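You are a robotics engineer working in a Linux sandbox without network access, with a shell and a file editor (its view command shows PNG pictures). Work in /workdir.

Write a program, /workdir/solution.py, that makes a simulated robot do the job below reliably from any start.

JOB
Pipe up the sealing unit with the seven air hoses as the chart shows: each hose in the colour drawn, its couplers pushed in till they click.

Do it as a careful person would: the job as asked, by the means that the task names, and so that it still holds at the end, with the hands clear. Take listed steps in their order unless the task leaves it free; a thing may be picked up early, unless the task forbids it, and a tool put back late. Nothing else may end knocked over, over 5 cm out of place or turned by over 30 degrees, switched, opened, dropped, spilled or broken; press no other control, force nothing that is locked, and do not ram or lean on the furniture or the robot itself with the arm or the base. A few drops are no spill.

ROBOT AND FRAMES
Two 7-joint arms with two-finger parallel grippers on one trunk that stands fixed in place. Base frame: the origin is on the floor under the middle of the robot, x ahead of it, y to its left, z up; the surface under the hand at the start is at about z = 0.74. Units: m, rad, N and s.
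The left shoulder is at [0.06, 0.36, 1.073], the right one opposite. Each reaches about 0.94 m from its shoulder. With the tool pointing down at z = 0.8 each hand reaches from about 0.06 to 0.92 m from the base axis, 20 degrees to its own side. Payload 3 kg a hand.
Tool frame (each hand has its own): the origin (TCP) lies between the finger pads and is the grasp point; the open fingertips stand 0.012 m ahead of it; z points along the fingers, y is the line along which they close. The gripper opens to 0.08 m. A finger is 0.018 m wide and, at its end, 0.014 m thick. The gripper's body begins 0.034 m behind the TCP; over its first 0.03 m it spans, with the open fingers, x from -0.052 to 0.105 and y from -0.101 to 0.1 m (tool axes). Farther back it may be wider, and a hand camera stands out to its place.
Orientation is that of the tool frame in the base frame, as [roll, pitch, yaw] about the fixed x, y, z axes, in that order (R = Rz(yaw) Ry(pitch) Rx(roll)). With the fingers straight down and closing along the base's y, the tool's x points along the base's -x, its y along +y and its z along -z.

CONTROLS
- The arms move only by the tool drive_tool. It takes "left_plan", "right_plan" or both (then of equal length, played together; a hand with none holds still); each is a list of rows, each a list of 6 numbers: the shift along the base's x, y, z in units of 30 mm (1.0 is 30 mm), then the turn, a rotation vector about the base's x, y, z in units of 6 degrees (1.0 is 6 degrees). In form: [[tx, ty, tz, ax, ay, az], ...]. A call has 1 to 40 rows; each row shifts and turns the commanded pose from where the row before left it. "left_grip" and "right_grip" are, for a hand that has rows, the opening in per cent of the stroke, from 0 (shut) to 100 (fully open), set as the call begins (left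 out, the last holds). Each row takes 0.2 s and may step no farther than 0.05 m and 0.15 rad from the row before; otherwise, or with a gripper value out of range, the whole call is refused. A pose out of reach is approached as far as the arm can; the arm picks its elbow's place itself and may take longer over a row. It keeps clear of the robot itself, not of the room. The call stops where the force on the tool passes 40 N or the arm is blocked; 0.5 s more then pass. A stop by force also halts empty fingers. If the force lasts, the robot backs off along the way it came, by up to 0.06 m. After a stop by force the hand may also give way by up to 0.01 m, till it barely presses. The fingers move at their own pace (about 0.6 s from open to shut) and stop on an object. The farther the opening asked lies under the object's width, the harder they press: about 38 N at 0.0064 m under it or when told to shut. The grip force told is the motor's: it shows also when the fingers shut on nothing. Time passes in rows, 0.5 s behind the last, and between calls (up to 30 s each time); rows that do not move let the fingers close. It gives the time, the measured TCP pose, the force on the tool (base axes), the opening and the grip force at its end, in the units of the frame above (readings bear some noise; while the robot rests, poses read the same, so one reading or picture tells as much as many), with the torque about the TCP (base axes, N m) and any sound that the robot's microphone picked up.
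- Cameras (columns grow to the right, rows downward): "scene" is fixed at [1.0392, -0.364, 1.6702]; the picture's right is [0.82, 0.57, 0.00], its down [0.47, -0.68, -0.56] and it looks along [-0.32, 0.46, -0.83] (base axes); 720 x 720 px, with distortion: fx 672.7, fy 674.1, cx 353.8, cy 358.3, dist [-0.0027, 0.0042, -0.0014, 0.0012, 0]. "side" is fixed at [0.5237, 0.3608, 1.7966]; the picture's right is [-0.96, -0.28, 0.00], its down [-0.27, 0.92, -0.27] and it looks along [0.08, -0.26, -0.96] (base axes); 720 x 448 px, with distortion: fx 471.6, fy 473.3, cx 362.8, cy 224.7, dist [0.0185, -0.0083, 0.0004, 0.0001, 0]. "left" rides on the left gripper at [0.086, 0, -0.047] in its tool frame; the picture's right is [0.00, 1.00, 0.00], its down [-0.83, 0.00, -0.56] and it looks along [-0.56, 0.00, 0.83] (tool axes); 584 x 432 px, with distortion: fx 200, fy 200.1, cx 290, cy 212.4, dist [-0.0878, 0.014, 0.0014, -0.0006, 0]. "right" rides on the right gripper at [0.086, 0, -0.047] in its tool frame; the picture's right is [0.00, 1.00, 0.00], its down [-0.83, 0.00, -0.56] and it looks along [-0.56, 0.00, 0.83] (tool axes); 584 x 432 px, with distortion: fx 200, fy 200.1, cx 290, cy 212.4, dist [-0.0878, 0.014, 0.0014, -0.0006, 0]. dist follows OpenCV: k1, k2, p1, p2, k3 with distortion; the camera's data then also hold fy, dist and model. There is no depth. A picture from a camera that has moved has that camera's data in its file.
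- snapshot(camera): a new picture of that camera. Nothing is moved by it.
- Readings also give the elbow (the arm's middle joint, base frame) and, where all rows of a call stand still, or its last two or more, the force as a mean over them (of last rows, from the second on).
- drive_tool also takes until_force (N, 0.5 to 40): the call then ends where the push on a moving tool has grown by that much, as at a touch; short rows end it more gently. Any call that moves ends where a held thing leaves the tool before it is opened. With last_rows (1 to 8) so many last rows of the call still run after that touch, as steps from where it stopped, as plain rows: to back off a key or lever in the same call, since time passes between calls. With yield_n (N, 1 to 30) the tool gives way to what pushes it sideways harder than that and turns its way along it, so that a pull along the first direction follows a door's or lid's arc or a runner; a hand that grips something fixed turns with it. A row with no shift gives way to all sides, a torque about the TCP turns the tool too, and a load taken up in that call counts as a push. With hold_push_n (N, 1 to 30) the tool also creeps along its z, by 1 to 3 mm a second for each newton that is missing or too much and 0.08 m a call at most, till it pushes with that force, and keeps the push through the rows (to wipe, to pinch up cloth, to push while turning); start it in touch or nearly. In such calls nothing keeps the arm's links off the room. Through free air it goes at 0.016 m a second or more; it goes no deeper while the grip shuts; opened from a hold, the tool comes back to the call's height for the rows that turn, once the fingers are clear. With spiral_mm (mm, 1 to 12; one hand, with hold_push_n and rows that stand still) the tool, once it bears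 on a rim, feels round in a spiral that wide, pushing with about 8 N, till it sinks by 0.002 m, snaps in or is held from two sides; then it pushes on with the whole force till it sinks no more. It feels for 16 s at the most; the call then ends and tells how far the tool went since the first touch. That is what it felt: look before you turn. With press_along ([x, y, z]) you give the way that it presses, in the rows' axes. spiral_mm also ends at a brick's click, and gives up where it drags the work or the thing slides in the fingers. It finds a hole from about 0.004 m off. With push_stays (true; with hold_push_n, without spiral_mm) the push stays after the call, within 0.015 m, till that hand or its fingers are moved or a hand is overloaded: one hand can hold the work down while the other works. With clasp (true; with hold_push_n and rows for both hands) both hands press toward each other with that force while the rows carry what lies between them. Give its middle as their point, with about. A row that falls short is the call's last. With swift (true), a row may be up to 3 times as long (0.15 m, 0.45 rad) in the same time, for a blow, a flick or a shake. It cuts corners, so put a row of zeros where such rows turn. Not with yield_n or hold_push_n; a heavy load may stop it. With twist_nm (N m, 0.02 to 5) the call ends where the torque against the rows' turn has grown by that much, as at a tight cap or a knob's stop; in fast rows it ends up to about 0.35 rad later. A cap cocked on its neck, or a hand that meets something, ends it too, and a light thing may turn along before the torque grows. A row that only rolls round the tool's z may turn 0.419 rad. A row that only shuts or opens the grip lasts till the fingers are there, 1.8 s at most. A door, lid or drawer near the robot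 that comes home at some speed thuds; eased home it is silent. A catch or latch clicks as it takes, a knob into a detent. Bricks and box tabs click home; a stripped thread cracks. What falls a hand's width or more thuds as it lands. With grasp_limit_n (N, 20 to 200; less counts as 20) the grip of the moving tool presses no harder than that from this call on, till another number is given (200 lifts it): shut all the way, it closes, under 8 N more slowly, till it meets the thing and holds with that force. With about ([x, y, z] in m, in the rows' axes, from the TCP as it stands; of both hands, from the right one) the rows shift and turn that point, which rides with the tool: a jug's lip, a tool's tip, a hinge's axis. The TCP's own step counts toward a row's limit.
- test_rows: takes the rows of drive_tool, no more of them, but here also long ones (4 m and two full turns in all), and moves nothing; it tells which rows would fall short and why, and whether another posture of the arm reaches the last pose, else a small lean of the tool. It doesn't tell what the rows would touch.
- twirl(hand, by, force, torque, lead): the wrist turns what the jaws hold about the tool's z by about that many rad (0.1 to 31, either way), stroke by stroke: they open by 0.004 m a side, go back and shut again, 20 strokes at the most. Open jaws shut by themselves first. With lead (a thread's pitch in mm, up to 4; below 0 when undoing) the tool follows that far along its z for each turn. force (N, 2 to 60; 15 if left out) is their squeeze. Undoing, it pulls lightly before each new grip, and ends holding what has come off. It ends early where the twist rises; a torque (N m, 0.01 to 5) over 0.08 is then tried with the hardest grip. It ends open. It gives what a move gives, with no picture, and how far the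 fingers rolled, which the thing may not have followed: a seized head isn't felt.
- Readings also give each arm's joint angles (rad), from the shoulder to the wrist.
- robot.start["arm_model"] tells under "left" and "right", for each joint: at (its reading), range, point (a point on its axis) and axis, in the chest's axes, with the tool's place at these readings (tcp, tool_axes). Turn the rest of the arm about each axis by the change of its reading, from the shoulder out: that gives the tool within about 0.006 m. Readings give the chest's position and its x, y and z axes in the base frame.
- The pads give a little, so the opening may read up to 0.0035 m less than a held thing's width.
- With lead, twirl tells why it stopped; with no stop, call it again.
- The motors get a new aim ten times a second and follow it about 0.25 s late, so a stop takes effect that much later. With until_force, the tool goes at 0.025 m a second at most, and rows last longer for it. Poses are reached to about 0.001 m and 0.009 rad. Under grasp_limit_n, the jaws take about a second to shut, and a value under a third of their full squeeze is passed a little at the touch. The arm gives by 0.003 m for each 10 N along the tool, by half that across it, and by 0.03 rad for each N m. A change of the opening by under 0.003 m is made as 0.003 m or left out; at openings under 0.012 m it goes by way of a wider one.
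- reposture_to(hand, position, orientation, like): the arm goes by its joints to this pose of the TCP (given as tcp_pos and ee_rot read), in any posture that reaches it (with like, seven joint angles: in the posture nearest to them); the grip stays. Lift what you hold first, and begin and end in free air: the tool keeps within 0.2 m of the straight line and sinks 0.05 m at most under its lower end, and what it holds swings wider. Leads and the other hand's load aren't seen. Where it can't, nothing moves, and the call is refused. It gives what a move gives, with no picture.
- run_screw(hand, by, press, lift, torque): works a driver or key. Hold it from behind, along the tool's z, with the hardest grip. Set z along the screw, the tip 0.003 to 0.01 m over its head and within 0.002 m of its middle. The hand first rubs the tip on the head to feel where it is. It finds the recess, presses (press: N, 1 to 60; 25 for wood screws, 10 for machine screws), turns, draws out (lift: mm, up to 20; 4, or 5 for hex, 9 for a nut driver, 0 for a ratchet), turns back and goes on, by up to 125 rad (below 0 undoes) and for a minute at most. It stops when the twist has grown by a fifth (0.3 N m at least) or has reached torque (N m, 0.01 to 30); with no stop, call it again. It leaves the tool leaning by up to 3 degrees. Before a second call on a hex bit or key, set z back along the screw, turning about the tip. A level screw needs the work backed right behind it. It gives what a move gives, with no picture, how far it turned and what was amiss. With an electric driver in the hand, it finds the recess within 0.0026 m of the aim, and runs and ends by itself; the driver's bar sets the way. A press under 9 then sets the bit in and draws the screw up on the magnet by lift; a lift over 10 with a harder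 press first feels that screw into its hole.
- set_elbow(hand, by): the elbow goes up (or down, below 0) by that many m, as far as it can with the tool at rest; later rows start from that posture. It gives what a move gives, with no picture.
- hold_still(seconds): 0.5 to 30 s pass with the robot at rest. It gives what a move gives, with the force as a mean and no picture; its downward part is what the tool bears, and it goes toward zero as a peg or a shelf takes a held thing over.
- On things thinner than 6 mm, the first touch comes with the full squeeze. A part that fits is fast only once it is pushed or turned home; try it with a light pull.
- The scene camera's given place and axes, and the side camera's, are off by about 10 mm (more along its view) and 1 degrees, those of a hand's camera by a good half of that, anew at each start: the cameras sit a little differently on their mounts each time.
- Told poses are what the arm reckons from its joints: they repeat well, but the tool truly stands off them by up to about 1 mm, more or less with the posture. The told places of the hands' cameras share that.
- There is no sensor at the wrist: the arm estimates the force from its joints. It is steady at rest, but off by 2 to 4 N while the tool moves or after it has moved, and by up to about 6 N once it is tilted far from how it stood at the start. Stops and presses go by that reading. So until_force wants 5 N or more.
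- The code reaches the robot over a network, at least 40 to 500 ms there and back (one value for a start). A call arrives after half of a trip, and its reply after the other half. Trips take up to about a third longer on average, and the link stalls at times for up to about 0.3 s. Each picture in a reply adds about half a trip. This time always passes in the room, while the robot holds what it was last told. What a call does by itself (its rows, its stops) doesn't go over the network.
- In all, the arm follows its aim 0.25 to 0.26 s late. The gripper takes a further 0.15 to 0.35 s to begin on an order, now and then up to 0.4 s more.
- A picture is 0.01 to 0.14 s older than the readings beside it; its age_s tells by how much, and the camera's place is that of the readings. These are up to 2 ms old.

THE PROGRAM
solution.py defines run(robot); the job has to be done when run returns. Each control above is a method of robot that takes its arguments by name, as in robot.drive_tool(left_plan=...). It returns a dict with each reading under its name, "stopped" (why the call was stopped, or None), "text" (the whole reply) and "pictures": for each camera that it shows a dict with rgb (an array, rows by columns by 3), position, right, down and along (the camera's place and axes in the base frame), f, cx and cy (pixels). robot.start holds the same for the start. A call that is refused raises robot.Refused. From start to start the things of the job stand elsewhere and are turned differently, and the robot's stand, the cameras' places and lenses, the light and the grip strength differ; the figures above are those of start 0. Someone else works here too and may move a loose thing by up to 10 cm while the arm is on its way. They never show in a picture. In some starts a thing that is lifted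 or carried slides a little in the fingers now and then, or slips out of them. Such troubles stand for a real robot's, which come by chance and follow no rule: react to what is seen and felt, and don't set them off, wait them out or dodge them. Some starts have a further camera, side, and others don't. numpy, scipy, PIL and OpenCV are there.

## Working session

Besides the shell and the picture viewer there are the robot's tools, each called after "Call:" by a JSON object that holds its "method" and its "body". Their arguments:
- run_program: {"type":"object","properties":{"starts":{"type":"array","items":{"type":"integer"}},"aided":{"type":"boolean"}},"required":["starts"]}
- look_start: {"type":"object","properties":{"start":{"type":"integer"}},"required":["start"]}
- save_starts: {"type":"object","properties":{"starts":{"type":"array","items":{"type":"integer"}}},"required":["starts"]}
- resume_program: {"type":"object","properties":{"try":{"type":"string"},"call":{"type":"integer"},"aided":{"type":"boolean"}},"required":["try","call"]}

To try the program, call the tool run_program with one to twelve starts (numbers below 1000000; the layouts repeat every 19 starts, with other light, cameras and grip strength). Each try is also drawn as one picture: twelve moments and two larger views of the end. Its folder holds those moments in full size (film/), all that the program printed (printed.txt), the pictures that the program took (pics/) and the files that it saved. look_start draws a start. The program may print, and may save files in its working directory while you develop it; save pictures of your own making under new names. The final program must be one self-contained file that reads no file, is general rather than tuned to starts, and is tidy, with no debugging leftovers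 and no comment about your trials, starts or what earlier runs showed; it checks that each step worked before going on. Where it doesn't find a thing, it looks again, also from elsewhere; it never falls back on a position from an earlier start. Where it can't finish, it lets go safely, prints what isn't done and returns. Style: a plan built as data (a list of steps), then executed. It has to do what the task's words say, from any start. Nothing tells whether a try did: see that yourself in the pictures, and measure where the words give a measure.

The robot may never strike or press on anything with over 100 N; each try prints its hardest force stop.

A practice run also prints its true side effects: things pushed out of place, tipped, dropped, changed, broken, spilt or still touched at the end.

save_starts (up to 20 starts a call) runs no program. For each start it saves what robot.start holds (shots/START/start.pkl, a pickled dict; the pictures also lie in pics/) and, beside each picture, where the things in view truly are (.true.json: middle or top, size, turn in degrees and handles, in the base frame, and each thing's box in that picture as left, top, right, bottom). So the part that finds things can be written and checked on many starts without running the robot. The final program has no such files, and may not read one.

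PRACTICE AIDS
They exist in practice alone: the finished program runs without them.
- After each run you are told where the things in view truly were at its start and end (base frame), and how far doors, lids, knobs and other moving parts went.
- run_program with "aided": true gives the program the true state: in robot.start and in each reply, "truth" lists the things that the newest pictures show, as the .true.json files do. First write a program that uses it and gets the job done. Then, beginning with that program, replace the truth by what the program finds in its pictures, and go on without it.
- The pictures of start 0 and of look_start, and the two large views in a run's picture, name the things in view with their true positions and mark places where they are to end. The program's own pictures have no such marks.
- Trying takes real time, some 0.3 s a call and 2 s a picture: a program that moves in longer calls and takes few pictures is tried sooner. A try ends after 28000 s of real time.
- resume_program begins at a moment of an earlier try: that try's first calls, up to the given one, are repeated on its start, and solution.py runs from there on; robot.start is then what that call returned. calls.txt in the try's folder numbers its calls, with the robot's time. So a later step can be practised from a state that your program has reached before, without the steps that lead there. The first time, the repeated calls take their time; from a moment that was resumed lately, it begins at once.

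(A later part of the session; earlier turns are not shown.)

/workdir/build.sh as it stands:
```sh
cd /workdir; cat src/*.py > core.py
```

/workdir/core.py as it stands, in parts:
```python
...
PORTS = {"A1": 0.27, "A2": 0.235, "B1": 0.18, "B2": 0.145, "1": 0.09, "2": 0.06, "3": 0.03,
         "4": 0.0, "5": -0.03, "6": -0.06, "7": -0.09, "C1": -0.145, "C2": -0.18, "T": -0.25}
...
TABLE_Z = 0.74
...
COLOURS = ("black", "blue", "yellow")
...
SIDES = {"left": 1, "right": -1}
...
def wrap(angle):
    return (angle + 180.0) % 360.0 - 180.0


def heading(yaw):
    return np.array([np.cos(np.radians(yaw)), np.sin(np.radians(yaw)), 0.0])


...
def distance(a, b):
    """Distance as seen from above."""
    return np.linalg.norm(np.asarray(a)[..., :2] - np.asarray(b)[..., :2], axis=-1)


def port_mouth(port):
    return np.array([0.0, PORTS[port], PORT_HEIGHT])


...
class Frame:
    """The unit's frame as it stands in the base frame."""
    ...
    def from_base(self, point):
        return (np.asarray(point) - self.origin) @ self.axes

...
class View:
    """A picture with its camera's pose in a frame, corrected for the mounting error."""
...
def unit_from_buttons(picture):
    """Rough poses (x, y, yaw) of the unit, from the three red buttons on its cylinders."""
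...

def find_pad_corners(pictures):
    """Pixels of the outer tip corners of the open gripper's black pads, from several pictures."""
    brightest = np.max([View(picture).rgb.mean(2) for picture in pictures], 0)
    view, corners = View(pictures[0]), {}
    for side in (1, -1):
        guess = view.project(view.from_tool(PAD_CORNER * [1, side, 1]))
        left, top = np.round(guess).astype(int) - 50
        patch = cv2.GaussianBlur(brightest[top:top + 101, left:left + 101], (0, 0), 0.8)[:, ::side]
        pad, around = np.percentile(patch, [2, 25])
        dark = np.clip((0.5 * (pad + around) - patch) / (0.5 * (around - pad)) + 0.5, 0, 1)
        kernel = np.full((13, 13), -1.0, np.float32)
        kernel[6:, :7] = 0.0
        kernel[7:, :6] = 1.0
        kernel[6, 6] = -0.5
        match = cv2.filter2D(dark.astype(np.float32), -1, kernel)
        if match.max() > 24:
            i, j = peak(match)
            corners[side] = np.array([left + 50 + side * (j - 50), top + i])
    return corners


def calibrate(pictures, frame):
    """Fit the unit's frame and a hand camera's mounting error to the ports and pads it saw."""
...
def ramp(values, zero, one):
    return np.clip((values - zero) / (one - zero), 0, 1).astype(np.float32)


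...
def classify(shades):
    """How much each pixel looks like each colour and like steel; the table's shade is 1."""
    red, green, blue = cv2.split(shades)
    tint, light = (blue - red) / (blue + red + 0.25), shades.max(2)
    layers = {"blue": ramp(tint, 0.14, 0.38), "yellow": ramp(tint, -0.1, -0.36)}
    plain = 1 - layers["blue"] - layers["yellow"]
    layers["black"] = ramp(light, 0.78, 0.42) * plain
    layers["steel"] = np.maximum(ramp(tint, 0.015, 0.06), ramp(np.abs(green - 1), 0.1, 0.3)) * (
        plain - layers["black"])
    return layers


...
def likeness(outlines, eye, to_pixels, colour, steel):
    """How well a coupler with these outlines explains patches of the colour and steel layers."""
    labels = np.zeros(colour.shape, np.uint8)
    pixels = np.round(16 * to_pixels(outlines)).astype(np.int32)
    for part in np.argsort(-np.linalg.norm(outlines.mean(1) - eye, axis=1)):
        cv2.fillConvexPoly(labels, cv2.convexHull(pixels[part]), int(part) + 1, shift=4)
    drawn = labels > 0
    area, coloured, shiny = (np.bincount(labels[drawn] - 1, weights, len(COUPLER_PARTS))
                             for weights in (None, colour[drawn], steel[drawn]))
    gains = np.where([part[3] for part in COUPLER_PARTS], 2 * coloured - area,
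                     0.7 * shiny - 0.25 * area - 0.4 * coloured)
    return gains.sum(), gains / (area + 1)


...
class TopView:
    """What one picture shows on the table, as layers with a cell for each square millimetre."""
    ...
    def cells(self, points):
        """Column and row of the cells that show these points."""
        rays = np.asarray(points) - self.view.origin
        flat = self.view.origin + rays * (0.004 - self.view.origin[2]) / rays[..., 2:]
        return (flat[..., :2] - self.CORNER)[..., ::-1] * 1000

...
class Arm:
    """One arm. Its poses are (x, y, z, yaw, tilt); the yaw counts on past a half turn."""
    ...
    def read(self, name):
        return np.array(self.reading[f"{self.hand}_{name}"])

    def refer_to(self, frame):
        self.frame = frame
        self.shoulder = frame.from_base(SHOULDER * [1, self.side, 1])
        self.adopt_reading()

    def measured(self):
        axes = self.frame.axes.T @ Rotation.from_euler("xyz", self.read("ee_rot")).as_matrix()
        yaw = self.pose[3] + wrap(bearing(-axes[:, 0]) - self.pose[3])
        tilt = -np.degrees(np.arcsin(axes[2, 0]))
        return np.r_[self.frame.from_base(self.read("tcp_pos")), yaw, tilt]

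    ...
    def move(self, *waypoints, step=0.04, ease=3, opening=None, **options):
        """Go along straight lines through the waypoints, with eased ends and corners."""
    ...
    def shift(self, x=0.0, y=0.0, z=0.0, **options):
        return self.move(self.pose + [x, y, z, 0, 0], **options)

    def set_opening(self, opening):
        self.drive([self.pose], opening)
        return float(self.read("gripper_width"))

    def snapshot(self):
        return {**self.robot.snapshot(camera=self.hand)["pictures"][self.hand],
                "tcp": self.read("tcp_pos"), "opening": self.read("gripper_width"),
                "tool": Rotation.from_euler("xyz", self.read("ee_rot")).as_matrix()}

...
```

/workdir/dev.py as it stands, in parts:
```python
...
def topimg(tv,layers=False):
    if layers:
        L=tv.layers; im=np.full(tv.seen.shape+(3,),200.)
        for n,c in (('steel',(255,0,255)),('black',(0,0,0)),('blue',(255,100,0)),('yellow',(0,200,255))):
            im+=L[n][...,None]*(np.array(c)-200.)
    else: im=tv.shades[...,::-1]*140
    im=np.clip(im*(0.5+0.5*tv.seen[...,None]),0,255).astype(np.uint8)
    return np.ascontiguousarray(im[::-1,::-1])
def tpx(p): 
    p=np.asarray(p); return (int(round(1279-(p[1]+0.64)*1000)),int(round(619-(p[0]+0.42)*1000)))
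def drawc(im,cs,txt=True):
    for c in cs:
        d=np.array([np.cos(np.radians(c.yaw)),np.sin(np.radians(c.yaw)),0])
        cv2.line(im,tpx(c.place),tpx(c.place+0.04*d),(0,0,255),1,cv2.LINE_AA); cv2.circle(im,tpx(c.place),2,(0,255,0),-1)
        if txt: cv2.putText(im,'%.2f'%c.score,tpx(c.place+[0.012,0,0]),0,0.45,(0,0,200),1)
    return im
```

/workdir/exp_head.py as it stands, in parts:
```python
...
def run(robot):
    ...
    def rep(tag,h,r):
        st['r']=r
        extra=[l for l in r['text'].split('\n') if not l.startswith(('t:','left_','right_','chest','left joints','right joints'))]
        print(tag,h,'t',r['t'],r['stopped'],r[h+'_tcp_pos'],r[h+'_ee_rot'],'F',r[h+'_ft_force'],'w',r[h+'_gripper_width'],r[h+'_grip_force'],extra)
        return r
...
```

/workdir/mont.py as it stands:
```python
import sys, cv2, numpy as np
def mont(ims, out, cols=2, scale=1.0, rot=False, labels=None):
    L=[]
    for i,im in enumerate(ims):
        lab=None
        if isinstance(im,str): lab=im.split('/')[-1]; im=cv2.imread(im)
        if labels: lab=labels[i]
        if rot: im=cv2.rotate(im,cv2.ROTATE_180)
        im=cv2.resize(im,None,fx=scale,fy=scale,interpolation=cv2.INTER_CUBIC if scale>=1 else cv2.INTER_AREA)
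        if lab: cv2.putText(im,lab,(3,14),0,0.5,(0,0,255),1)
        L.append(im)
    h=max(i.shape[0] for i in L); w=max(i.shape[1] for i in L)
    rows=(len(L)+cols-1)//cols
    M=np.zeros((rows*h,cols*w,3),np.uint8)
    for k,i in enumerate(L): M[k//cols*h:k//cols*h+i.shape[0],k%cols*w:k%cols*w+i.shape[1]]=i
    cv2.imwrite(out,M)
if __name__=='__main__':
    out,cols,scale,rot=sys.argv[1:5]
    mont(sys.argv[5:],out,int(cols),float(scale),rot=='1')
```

View /workdir/v/a.png

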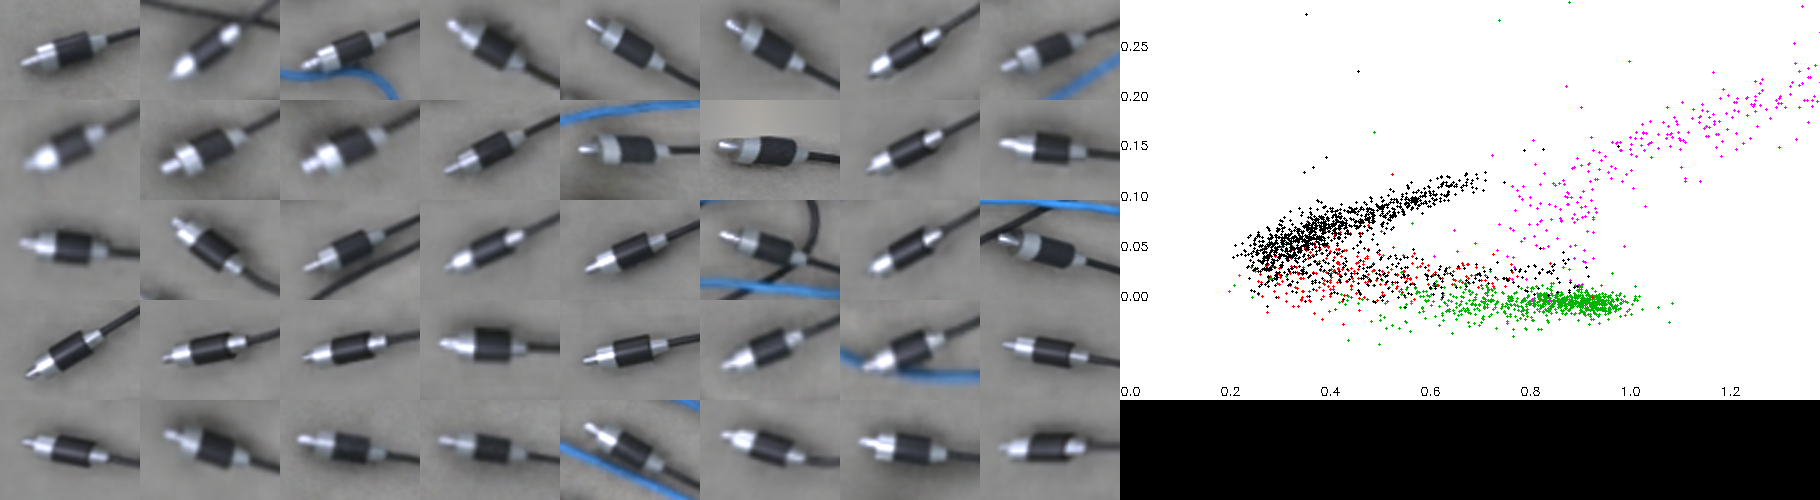

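```bash
cd /workdir && python3 - <<'E'
s=open('src/30_see.py').read()
a=s.index("    tint, light ="); b=s.index("    return layers")
s=s[:a]+'''    tint = (blue - red) / (blue + red + 0.25)
    layers = {"blue": ramp(tint, 0.14, 0.34), "yellow": ramp(tint, -0.1, -0.34)}
    plain = 1 - layers["blue"] - layers["yellow"]
    layers["black"] = plain * ramp(green - 1.7 * np.clip(blue - red, 0, 0.1), 0.72, 0.44)
    layers["steel"] = (plain - layers["black"]) * np.maximum(ramp(blue - red, 0.02, 0.08),
                                                             ramp(green, 1.1, 1.3))
'''+s[b:]
s=s.replace("< 4.0:","< 3.2:").replace("0.7 * shiny - 0.25 * area - 0.4 * coloured","0.9 * shiny - 0.3 * area - 0.3 * coloured")
open('src/30_see.py','w').write(s)
E
sh build.sh
cat > t11.py <<'E'
from dev import *
from core import *
from multiprocessing import Pool
cv2.setNumThreads(1)
np.set_printoptions(precision=2,suppress=True,linewidth=200)
cal=pickle.load(open('cal.pkl','rb')); T=pickle.load(open('truth.pkl','rb'))
def job(a):
    s,h,k=a; fr,m,shots=cal[s,h]; F=Frame(*fr); tv=TopView(View(shots[k],F,m)); o=tv.view.origin; R=[];M=[]
    tr=[(n,F.from_base(c)-0.004*heading(y),y) for n,c,y in T[s-19] if y is not None]
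    def crop(c,cs):
        im=cv2.copyMakeBorder(drawc(topimg(tv),cs,False),50,50,50,50,0); u,v=tpx(c); return im[v:v+100,u:u+100]
    for c in tv.couplers:
        e=[(( c.place-p)@heading(y)*1000,(c.place-p)@heading(y+90)*1000,wrap(c.yaw-y)) for n,p,y in tr if n==c.colour and distance(p,c.place)<0.01]
        R.append((a,c,distance(c.place,o)/o[2],e[0] if e else None,crop(c.place,[c])))
    for n,p,y in tr:
        q=np.round(tv.cells(p)).astype(int)
        if tv.seen[q[1]-12:q[1]+12,q[0]-25:q[0]+25].all() and not any(distance(p,c.place)<0.01 for c in tv.couplers): M.append((a,n,p,distance(p,o)/o[2]))
    return R,M
out=Pool(2).map(job,[(s,h,k) for s,h in cal for k in (0,1)])
R=sum([o[0] for o in out],[]); print('missed',sum([o[1] for o in out],[]))
for col in COLOURS:
  for lo,hi in ((0,.6),(.6,1.1),(1.1,3)):
    E=np.array([r[3]+(r[1].score,) for r in R if r[3] and r[1].colour==col and lo<=r[2]<hi])
    if len(E): print(col,lo,len(E),E.mean(0),E.std(0),np.abs(E).max(0)[:3],E[:,3].min().round(2))
pickle.dump(R,open('det.pkl','wb'))
R=[r for r in R if r[2]<1.2]; R.sort(key=lambda r:r[1].score); print(len(R),np.percentile([r[1].score for r in R],[5,10,20,50]))
mont([r[4] for r in R[:72]],'v/a.png',12,1.5,False,['%.2f %s %.1f'%(r[1].score,r[1].colour[:3],r[2]) for r in R[:72]])
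E
python3 t11.py
```

```text
missed [((22, 'left', 1), 'black', array([-0.1 ,  0.13,  0.01]), np.float64(0.443282748702379)), ((35, 'right', 0), 'black', array([-0.15,  0.14,  0.01]), np.float64(1.5152639531068004))]
black 0 91 [-0.67 -0.62 -0.35  1.06] [0.98 1.32 9.5  0.13] [ 4.03  5.7  87.5 ] 0.31
black 0.6 42 [-0.72 -1.63  1.06  1.01] [1.   1.04 1.52 0.11] [2.47 3.25 5.03] 0.78
black 1.1 55 [-0.07 -0.2   5.9   0.28] [ 2.38  2.02 22.56  0.19] [  6.05   9.37 167.24] 0.0
blue 0 116 [-1.09 -0.23 -0.29  1.1 ] [1.1  0.81 1.46 0.17] [3.03 2.75 4.53] 0.12
blue 0.6 8 [-0.95 -0.99  1.68  0.99] [1.15 1.17 1.97 0.16] [2.5  2.42 4.62] 0.74
blue 1.1 31 [-0.61  0.07  0.3   0.42] [1.61 0.88 6.06 0.22] [ 3.7   1.53 15.37] 0.02
yellow 0 9 [-0.23  0.07  0.91  0.73] [0.52 0.54 1.37 0.09] [1.21 0.97 2.59] 0.58
yellow 0.6 90 [-1.07 -0.03 -1.38  0.57] [1.91 1.11 2.18 0.22] [4.58 3.13 7.75] 0.03
yellow 1.1 5 [-2.59  0.98 -1.37  0.38] [2.09 0.92 2.04 0.1 ] [4.83 2.06 4.82] 0.22
534 [0.34 0.48 0.75 1.03]
```

View /workdir/v/a.png

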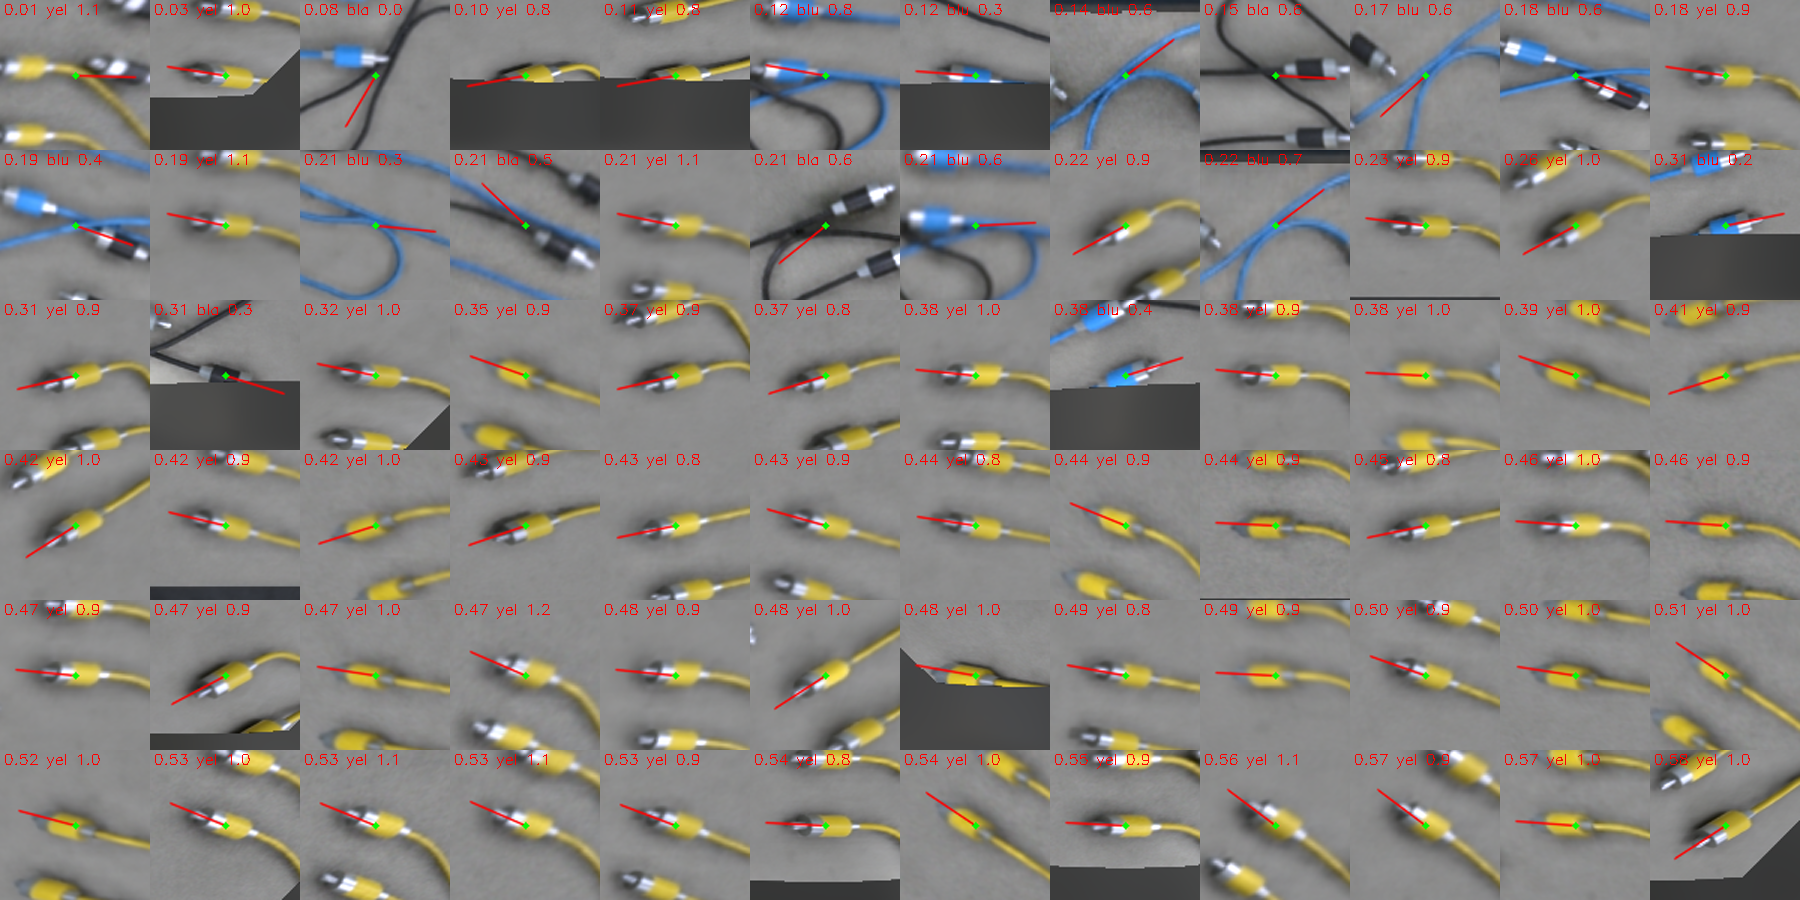

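```bash
cd /workdir && cat > exp.py <<'E'
import sys,os,pickle; sys.path.insert(0,'/workdir')
from core import *
np.set_printoptions(precision=4,suppress=True,linewidth=200)
LOG=[]
def setup(robot,hands=('left',)):
    x,y,yaw=np.median([p for pic in robot.start['pictures'].values() for p in unit_from_buttons(pic)],0)
    arms={h:Arm(robot,h,Frame(x,y,TABLE_Z,yaw)) for h in SIDES}
    for h,a in arms.items():
        s=a.side
        if h in hands:
            pics=[]
            for p in ([-.15,.24*s,.2,0,-12],[-.08,.17*s,.16,0,0],[-.05,.17*s,.14,20*s,30],[-.08,.2*s,.12,-40*s,15]):
                a.move(p); pics.append(a.snapshot())
            f,a.mount,ok=calibrate(pics,a.frame); a.refer_to(f); print('cal',h,f.origin,f.yaw,ok)
        else: a.move([-.2,.45*s,.25,0,0])
    return arms
def look(a,tag):
    v=a.look(); LOG.append((tag,a.hand,v.picture,np.r_[a.frame.origin,a.frame.yaw],a.mount,a.pose)); pickle.dump(LOG,open('log.pkl','wb')); return v
def heard(a): return [l for l in a.reading['text'].split('\n') if l.startswith('heard')]
def rep(a,tag): print(tag,round(a.reading['t'],1),a.reading['stopped'],a.measured(),a.read('ft_force'),a.read('gripper_width'),heard(a))
def pick(a,c):
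    yaw=c.yaw
    a.move([*(c.place+0.03*heading(yaw))[:2],0.115,yaw,10],opening=0.028)
    tv=TopView(look(a,'close'))
    c=min((k for k in tv.couplers if k.colour==c.colour and k.score>.4),key=lambda k:distance(k.place,c.place)); print(c)
    yaw+=wrap(c.yaw-yaw)
    a.move([*c.place[:2],0.04,yaw,10]); a.move([*c.place[:2],0.014,yaw,10],step=0.01); rep(a,'down')
    a.set_opening(0); rep(a,'grip'); look(a,'held0')
    return c
def survey(a,y):
    a.move([-.15,y,.21,0,-12],opening=0.08); tv=TopView(look(a,'survey'))
    return [c for c in tv.couplers if c.score>.35]
def truth(robot,a,col):
    r=robot.snapshot(camera='scene')
    print('   truth',[(a.frame.from_base(t['centre']).round(4).tolist(),t.get('tilt')) for t in r.get('truth',[]) if t['name']==col+' coupler'])
def e1(robot):
    a=setup(robot)['left']
    cs=survey(a,.26); c=max((c for c in cs if c.colour=='black'),key=lambda c:c.place[0])
    pick(a,c); a.shift(z=.2); y=PORTS['B2']
    a.move([-.1,y,.1,0,10],[-.04,y,.047,0,10]); look(a,'pre')
    for dy,dz,t in [(0,0,10),(1.5,0,10),(-1.5,0,10),(2.5,0,10),(-2.5,0,10),(3.5,0,10),(0,1.5,10),(0,-1.5,10),(0,2.5,10),(0,-2.5,10),(0,3.5,10),(0,-3.5,10),(0,0,0),(0,0,20)]:
        p=np.radians(t-10); tip=np.array([0.025*np.cos(p)+0.007*np.sin(p),0,0.025*np.sin(p)-0.007*np.cos(p)])
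        q=port_mouth('B2')+[0,dy/1e3,dz/1e3]-tip
        a.move([*(q-[.004,0,0]),0,t],step=.01)
        a.shift(x=.018,step=.001,ease=1,until_force=7); rep(a,f'try {dy} {dz} {t} depth {1000*(a.measured()[0]-q[0]):.1f}')
        a.move([*(q-[.008,0,0]),0,t],step=.004,until_force=15); look(a,'after')
        if a.reading['stopped']: rep(a,'stuck'); break
    else:
        a.move([-.03,y,.047,0,10]); a.shift(x=.025,step=.001,ease=1,until_force=25); rep(a,'push')
    truth(robot,a,'black')
    for f in (8,16,25):
        a.move([-.035,y,.047,0,10],step=.001,ease=1,until_force=f); rep(a,'pull')
    truth(robot,a,'black'); look(a,'pulled')
def e2(robot):
    arms=setup(robot); a=arms['left']; b=arms['right']
    b.move([-.2,-.3,.22,90,55])
    for col,port,S in (('black','1',(-.23,.33)),('blue','B1',(-.23,-.05)),('black','3',(-.2,.25))):
        cs=survey(a,.26); c=max((c for c in cs if c.colour==col and c.place[1]>.2 and -.3<c.place[0]<-.06),key=lambda c:c.place[0]*(1 if port!='3' else -1))
        pick(a,c); a.shift(z=.44,ease=6); rep(a,'up'); look(b,'watch'); truth(robot,a,col)
        a.move([S[0]+.04,S[1],.45,0,10],ease=6); rep(a,'over'); look(b,'watch'); look(a,'hang'); truth(robot,a,col)
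        y=PORTS[port]
        a.move([S[0]+.04,S[1],.40,0,10],[-.06,y,.09,0,10],step=.03); look(b,'watch'); truth(robot,a,col)
        a.move([-.045,y,.05,0,10],[-.032,y,.047,0,10],step=.015); look(a,'pre')
        a.shift(x=.025,step=.0015,ease=1,until_force=24); rep(a,'push')
        a.move([-.018,y,.047,0,10],ease=1); rep(a,'ease'); a.set_opening(.019); rep(a,'open'); a.shift(z=.1,step=.02); rep(a,'up');look(b,'watch'); truth(robot,a,col)
    survey(a,.2)
def run(robot):
    s=int(os.getcwd().split('start')[-1]); {42:e1,61:e2}[s](robot)
E
cp exp.py solution.py
```

```text
(no output)
```

Call:
{"method": "run_program", "body": {"starts": [42,61], "aided": true}}

```text
start 42: the program ran to its end; ended at 122 s after 84 calls; force stops 0; side effects: air black hose b is still touched; picture: runs/008_start42/film.png
truly, at the start (base frame, m): black air hose middle [0.369, 0.477, 0.744]; black coupler middle [0.388, 0.349, 0.747], turned -170.0 degrees; black coupler middle [0.429, 0.369, 0.747], turned -158.0 degrees; blue air hose middle [0.443, -0.218, 0.743]; blue coupler middle [0.39, -0.103, 0.747], turned 157.0 degrees; blue coupler middle [0.433, -0.092, 0.747], turned 164.0 degrees; black air hose middle [0.545, 0.44, 0.743]; black coupler middle [0.576, 0.316, 0.747], turned 30.0 degrees; black coupler middle [0.617, 0.335, 0.747], turned -176.0 degrees; blue air hose middle [0.44, 0.441, 0.743]; blue coupler middle [0.484, 0.323, 0.747], turned -164.0 degrees; blue coupler middle [0.522, 0.345, 0.747], turned -164.0 degrees; yellow air hose middle [0.455, 0.114, 0.743]; yellow coupler middle [0.367, 0.204, 0.747], turned 160.0 degrees; yellow coupler middle [0.404, 0.229, 0.747], turned -172.0 degrees; black air hose middle [0.496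, -0.341, 0.744]
truly, at the end (base frame, m): black air hose middle [0.366, 0.473, 0.743]; black coupler middle [0.388, 0.349, 0.747], turned 167.0 degrees; black coupler middle [0.419, 0.359, 0.747], turned -163.0 degrees; blue air hose middle [0.443, -0.218, 0.743]; blue coupler middle [0.39, -0.103, 0.747], turned 157.0 degrees; blue coupler middle [0.433, -0.092, 0.747], turned 164.0 degrees; black air hose middle [0.513, 0.241, 0.749]; black coupler middle [0.553, 0.125, 0.747], turned -156.0 degrees; black coupler middle [0.632, 0.195, 0.781], turned 146.0 degrees; blue air hose middle [0.435, 0.437, 0.743]; blue coupler middle [0.446, 0.302, 0.747], turned 26.0 degrees; blue coupler middle [0.522, 0.345, 0.747], turned -180.0 degrees; yellow air hose middle [0.455, 0.114, 0.743]; yellow coupler middle [0.367, 0.204, 0.747], turned 160.0 degrees; yellow coupler middle [0.404, 0.229, 0.747], turned -172.0 degrees; black air hose middle [0.496, -0.341, 0.744]
by as much as was asked; the commanded pose now lies on the row's line, as far along as the tool got [-0.0239  0.1449  0.0469  0.1641 10.3132] [-0.7 -1.2  0.6] 0.0126 []
try 0 2.5 10 depth -1.8 84.0 stopped in row 7 (left hand): the force on the tool changed by as much as was asked; the commanded pose now lies on the row's line, as far along as the tool got [-0.0268  0.1449  0.0479  0.2787  9.8549] [-0.7  1.7 -0.6] 0.0128 []
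try 0 -2.5 10 depth -2.7 88.7 stopped in row 5 (left hand): the force on the tool changed by as much as was asked; the commanded pose now lies on the row's line, as far along as the tool got [-0.0277  0.1448  0.0462 -0.3622 10.0841] [-0.7 -1.   1.7] 0.0126 []
try 0 3.5 10 depth 0.5 94.0 stopped in row 8 (left hand): the force on the tool changed by as much as was asked; the commanded pose now lies on the row's line, as far along as the tool got [-0.0245  0.1449  0.0495  0.2787 10.0268] [ 2.1  0.9 -0.7] 0.0126 []
try 0 -3.5 10 depth -2.8 99.2 stopped in row 7 (left hand): the force on the tool changed by as much as was asked; the commanded pose now lies on the row's line, as far along as the tool got [-0.0278  0.1453  0.0434  0.0495  9.7976] [-0.7 -0.5 -1.3] 0.0126 []
try 0 0 0 depth -2.2 103.9 stopped in row 4 (left hand): the force on the tool changed by as much as was asked; the commanded pose now lies on the row's line, as far along as the tool got [-0.0256  0.145   0.0516 -0.133   0.5157] [-1.5  0.8  0.6] 0.0126 []
try 0 0 20 depth -0.8 109.2 stopped in row 6 (left hand): the force on the tool changed by as much as was asked; the commanded pose now lies on the row's line, as far along as the tool got [-0.0267  0.145   0.0434  0.0495 19.8243] [-1.5 -0.1  1.2] 0.0126 []
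push 116.7 stopped in row 17 (left hand): the force on the tool changed by as much as was asked; the commanded pose now lies on the row's line, as far along as the tool got [-0.0227  0.145   0.0454 -0.133   9.7976] [0.6 1.3 1.4] 0.0129 []
   truth [([-0.2716, 0.2993, 0.0067], 90), ([-0.2406, 0.3092, 0.0067], 90), ([-0.1068, 0.0751, 0.0067], 90), ([-0.0168, 0.1451, 0.0387], 97)]
pull 120.2 None [-0.0336  0.1446  0.0475 -0.133  10.1986] [ 1.4 -0.7  0.8] 0.0129 []
pull 121.0 None [-0.0336  0.1447  0.0474 -0.133  10.1986] [ 1.5 -0.7  0.8] 0.0129 []
pull 121.9 None [-0.0336  0.1447  0.0474 -0.133  10.1986] [ 1.5 -0.7  0.8] 0.0129 []
   truth [([-0.2716, 0.2993, 0.0067], 90), ([-0.2406, 0.3092, 0.0067], 90), ([-0.1068, 0.0751, 0.0067], 90), ([-0.0278, 0.1451, 0.0407], 97)]

start 61: the program ran to its end; ended at 130 s after 90 calls; force stops 0; side effects: none; picture: runs/008_start61/film.png
truly, at the start (base frame, m): black air hose middle [0.369, 0.477, 0.744]; black coupler middle [0.388, 0.349, 0.747], turned -170.0 degrees; black coupler middle [0.429, 0.369, 0.747], turned -158.0 degrees; blue air hose middle [0.443, -0.218, 0.743]; blue coupler middle [0.39, -0.103, 0.747], turned 157.0 degrees; blue coupler middle [0.433, -0.092, 0.747], turned 164.0 degrees; black air hose middle [0.545, 0.44, 0.743]; black coupler middle [0.576, 0.316, 0.747], turned 30.0 degrees; black coupler middle [0.617, 0.335, 0.747], turned -176.0 degrees; blue air hose middle [0.44, 0.441, 0.743]; blue coupler middle [0.484, 0.323, 0.747], turned -164.0 degrees; blue coupler middle [0.522, 0.345, 0.747], turned -164.0 degrees; yellow air hose middle [0.455, 0.114, 0.743]; yellow coupler middle [0.367, 0.204, 0.747], turned 160.0 degrees; yellow coupler middle [0.404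, 0.229, 0.747], turned -172.0 degrees; black air hose middle [0.496, -0.341, 0.744]
truly, at the end (base frame, m): black air hose middle [0.477, 0.129, 0.752]; black coupler middle [0.648, 0.08, 0.781], turned 151.0 degrees; black coupler middle [0.434, 0.306, 0.747], turned 3.0 degrees; blue air hose middle [0.443, -0.215, 0.743]; blue coupler middle [0.39, -0.104, 0.747], turned 121.0 degrees; blue coupler middle [0.441, -0.083, 0.747], turned -163.0 degrees; black air hose middle [0.481, 0.215, 0.748]; black coupler middle [0.645, 0.14, 0.781], turned -119.0 degrees; black coupler middle [0.434, 0.402, 0.747], turned 8.0 degrees; blue air hose middle [0.507, 0.081, 0.753]; blue coupler middle [0.44, -0.131, 0.749], turned 169.0 degrees; blue coupler middle [0.645, 0.23, 0.781], turned 168.0 degrees; yellow air hose middle [0.434, 0.118, 0.743]; yellow coupler middle [0.359, 0.209, 0.747], turned 36.0 degrees; yellow coupler middle [0.367, 0.228, 0.747], turned -145.0 degrees; black air hose middle [0.497, -0.341, 0.744]
-0.3  2.5 -0.9] 0.0128 []
   truth [([-0.2709, -0.1523, 0.0063], 90), ([-0.2279, -0.1414, 0.0063], 90), ([-0.2317, -0.0294, 0.0213], 5), ([-0.1857, -0.0495, 0.4413], 92)]
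   truth [([-0.2709, -0.1533, 0.0063], 90), ([-0.2209, -0.1334, 0.0063], 91), ([-0.2141, -0.2004, 0.0073], 87), ([-0.0552, 0.1812, 0.0813], 92)]
push 87.4 stopped in row 12 (left hand): the force on the tool changed by as much as was asked; the commanded pose now lies on the row's line, as far along as the tool got [-0.0198  0.1799  0.047   0.0738 10.2559] [ 3.4 -0.5  1.4] 0.0128 []
ease 88.2 None [-0.0197  0.1799  0.0471  0.0738 10.0268] [-5.6 -2.1  2.7] 0.0128 []
open 89.8 None [-0.0197  0.1799  0.0472  0.0738  9.9695] [-2.4 -0.9 -0.2] 0.0188 []
up 92.0 None [-0.0192  0.1812  0.1459  0.0738 10.0268] [-0.7 -0.9 -2.7] 0.0188 []
   truth [([-0.2709, -0.1533, 0.0063], 90), ([-0.2199, -0.1324, 0.0063], 90), ([-0.221, -0.1804, 0.0083], 83), ([-0.0152, 0.1801, 0.0403], 93)]
Coupler(colour='black', place=array([-0.2735,  0.3043,  0.007 ]), yaw=np.float64(-75.5), score=np.float64(1.235385566019955))
down 103.1 None [ -0.2746   0.3047   0.0134 -75.5672  10.1986] [ 0.4 -0.5  0.8] 0.0278 []
grip 104.3 None [ -0.2748   0.3046   0.0131 -75.5672  10.1986] [ 0.1 -0.7  0.4] 0.0126 []
up 108.4 None [ -0.2751   0.3052   0.4531 -75.5672  10.1986] [-0.3  2.6 -0.1] 0.0126 []
   truth [([-0.2739, 0.2997, 0.4463], 90), ([-0.3187, 0.3958, 0.0263], 5), ([-0.0154, 0.0901, 0.0403], 93), ([-0.2258, 0.3526, 0.0063], 90)]
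over 112.5 None [-0.1607  0.2506  0.4488 -0.4525  9.9122] [-1.5  0.1  0.2] 0.0126 []
   truth [([-0.155, 0.2504, 0.4423], 90), ([-0.233, 0.2716, 0.0213], 4), ([-0.0154, 0.0901, 0.0403], 93), ([-0.2258, 0.3526, 0.0063], 90)]
   truth [([-0.0545, 0.0312, 0.0823], 90), ([-0.236, 0.2556, 0.0063], 90), ([-0.0154, 0.0901, 0.0403], 93), ([-0.2258, 0.3526, 0.0063], 90)]
push 122.7 stopped in row 15 (left hand): the force on the tool changed by as much as was asked; the commanded pose now lies on the row's line, as far along as the tool got [-0.019   0.03    0.047  -0.1554  9.5111] [-7.2 -0.3  3. ] 0.0126 ['heard: snap']
ease 123.4 None [-0.0191  0.03    0.0467 -0.2233 10.1986] [-8.9 -1.1  3. ] 0.0126 []
open 125.5 None [-0.0192  0.03    0.0467 -0.2233 10.0841] [-2.4 -0.2  0.6] 0.0186 []
up 127.7 None [-0.0171  0.031   0.1464 -0.3379 10.5997] [ 0.3 -0.7 -1.3] 0.0186 []
   truth [([-0.0125, 0.0301, 0.0403], 92), ([-0.226, 0.2566, 0.0063], 90), ([-0.0154, 0.0901, 0.0403], 93), ([-0.2258, 0.3526, 0.0063], 90)]
```

```bash
cd /workdir && sed 's/stopped in row \([0-9]*\).*tool got/STOP\1/' runs/008_start42/printed.txt | head -12;  sed 's/stopped in row \([0-9]*\).*tool got/STOP\1/' runs/008_start61/printed.txt | head -22 | cut -c1-200; cat > lv.py <<'E'
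# usage: lv.py run cols scale tag[,tag] [from:to]
import sys,pickle,glob,numpy as np
from mont import mont
L=pickle.load(open(glob.glob(f'runs/{sys.argv[1]}*/log.pkl')[-1],'rb'))
S=[(i,l) for i,l in enumerate(L) if l[0] in sys.argv[4].split(',') or sys.argv[4]=='all']
if len(sys.argv)>5: S=eval('S['+sys.argv[5]+']')
mont([np.ascontiguousarray(l[2]['rgb'][...,::-1]) for i,l in S],'v/a.png',int(sys.argv[2]),float(sys.argv[3]),True,[f'{i} {l[0]}' for i,l in S])
E
python3 lv.py 008_start61 4 0.8 watch,survey,hang 1:17
```

```text
cal left [0.6599 0.0499 0.7403] 0.04174004379269022 True
Coupler(colour='black', place=array([-0.0455,  0.2898,  0.007 ]), yaw=np.float64(-67.0), score=np.float64(1.2557351362196103))
down 30.9 None [ -0.046    0.2895   0.0134 -67.1118   9.9122] [ 1.1 -1.8  3.1] 0.0281 []
grip 32.2 None [ -0.046    0.2895   0.0134 -67.1118   9.9122] [ 1.1 -1.   2.1] 0.0129 []
try 0 0 10 depth -1.4 41.8 STOP7 [-0.0264  0.1446  0.0475 -0.0651  9.9122] [-3.6  1.   3.4] 0.0129 []
try 1.5 0 10 depth -1.3 46.6 STOP6 [-0.0263  0.1452  0.0466 -0.2476  9.9122] [-2.3 -2.8  3.6] 0.0128 []
try -1.5 0 10 depth 0.2 51.9 STOP8 [-0.0248  0.145   0.0466  0.1641 10.0268] [ 0.5 -0.6  0. ] 0.0128 []
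try 2.5 0 10 depth -1.8 56.9 STOP6 [-0.0268  0.1453  0.0465 -0.133   9.9695] [ 0.2 -3.6  0. ] 0.0128 []
try -2.5 0 10 depth 0.9 62.2 STOP8 [-0.0241  0.1449  0.0465  0.2787  9.9695] [ 1.4  1.1 -1.3] 0.0128 []
try 3.5 0 10 depth -2.2 67.6 STOP8 [-0.0272  0.1478  0.047   0.1641 10.1414] [-0.5  0.4  0.9] 0.0128 []
try 0 1.5 10 depth 0.9 73.1 STOP9 [-0.0241  0.1452  0.0475 -0.3622  9.5111] [ 0.8 -2.4 -1.8] 0.0128 []
try 0 -1.5 10 depth 1.1 78.8 STOP10 [-0.0239  0.1449  0.0469  0.1641 10.3132] [-0.7 -1.2  0.6] 0.0126 []
cal left [0.6606 0.0499 0.7407] 0.13204600300656297 True
Coupler(colour='black', place=array([-0.0855,  0.271 ,  0.007 ]), yaw=np.float64(-65.25), score=np.float64(1.2212991200625893))
down 32.9 None [ -0.0847   0.2709   0.0137 -65.0248   9.8549] [-1.3  1.8  1.1] 0.0276 []
grip 34.0 None [ -0.0847   0.2709   0.0136 -65.0248   9.8549] [-1.   1.9  0.9] 0.0128 []
up 38.2 None [ -0.0842   0.2703   0.454  -64.9102   9.6257] [-1.9 -1.  -1.3] 0.0128 []
   truth [([-0.2719, 0.2997, 0.0063], 90), ([-0.2309, 0.3196, 0.0063], 90), ([-0.083, 0.2673, 0.4463], 90), ([-0.1458, 0.3324, 0.0253], 3)]
over 41.9 None [-0.189   0.3299  0.4501  0.1884  9.9122] [ 0.2 -1.5  2.1] 0.0128 []
   truth [([-0.2719, 0.2997, 0.0063], 90), ([-0.2309, 0.3186, 0.0063], 90), ([-0.1858, 0.3295, 0.4433], 91), ([-0.2298, 0.3616, 0.0203], 14)]
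   truth [([-0.2719, 0.2997, 0.0063], 90), ([-0.2339, 0.3146, 0.0063], 90), ([-0.0564, 0.0902, 0.0833], 91), ([-0.2358, 0.3506, 0.0083], 79)]
push 51.8 STOP12 [-0.0194  0.0897  0.0481  0.2457  9.5684] [ 0.4 -0.3  2.2] 0.0128 []
ease 52.6 None [-0.0195  0.0899  0.0479 -0.0981 10.3132] [-3.  -1.6  5. ] 0.0128 []
open 54.0 None [-0.0195  0.0898  0.0479 -0.2233 10.1986] [ 0.3 -2.1 -0.5] 0.0188 []
up 56.1 None [-0.0186  0.0899  0.1468 -0.2233 10.3132] [-0.7 -0.2 -2.1] 0.0188 []
   truth [([-0.2719, 0.2997, 0.0063], 90), ([-0.2329, 0.3146, 0.0063], 90), ([-0.0154, 0.0901, 0.0403], 93), ([-0.2358, 0.3516, 0.0083], 80)]
Coupler(colour='blue', place=array([-0.1397,  0.299 ,  0.007 ]), yaw=np.float64(-58.5), score=np.float64(1.2510051743936008))
down 68.7 None [ -0.1409   0.2988   0.0135 -58.4358  10.3705] [-0.8 -1.   0.9] 0.0278 []
grip 69.9 None [ -0.1409   0.2988   0.0135 -58.4358  10.3705] [-0.6 -1.1  1. ] 0.0128 []
up 74.0 None [ -0.1409   0.2992   0.4529 -58.3212  10.3705] [-0.9 -0.3 -0.4] 0.0128 []
   truth [([-0.2709, -0.1523, 0.0063], 90), ([-0.2279, -0.1414, 0.0063], 90), ([-0.1608, 0.3424, 0.0273], 6), ([-0.1379, 0.2954, 0.4453], 90)]
over 77.6 None [-0.191  -0.0498  0.449  -0.3379 10.1986] [-0.3  2.5 -0.9] 0.0128 []
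   truth [([-0.2709, -0.1523, 0.0063], 90), ([-0.2279, -0.1414, 0.0063], 90), ([-0.2317, -0.0294, 0.0213], 5), ([-0.1857, -0.0495, 0.4413], 92)]
   truth [([-0.2709, -0.1533, 0.0063], 90), ([-0.2209, -0.1334, 0.0063], 91), ([-0.2141, -0.2004, 0.0073], 87), ([-0.0552, 0.1812, 0.0813], 92)]
```

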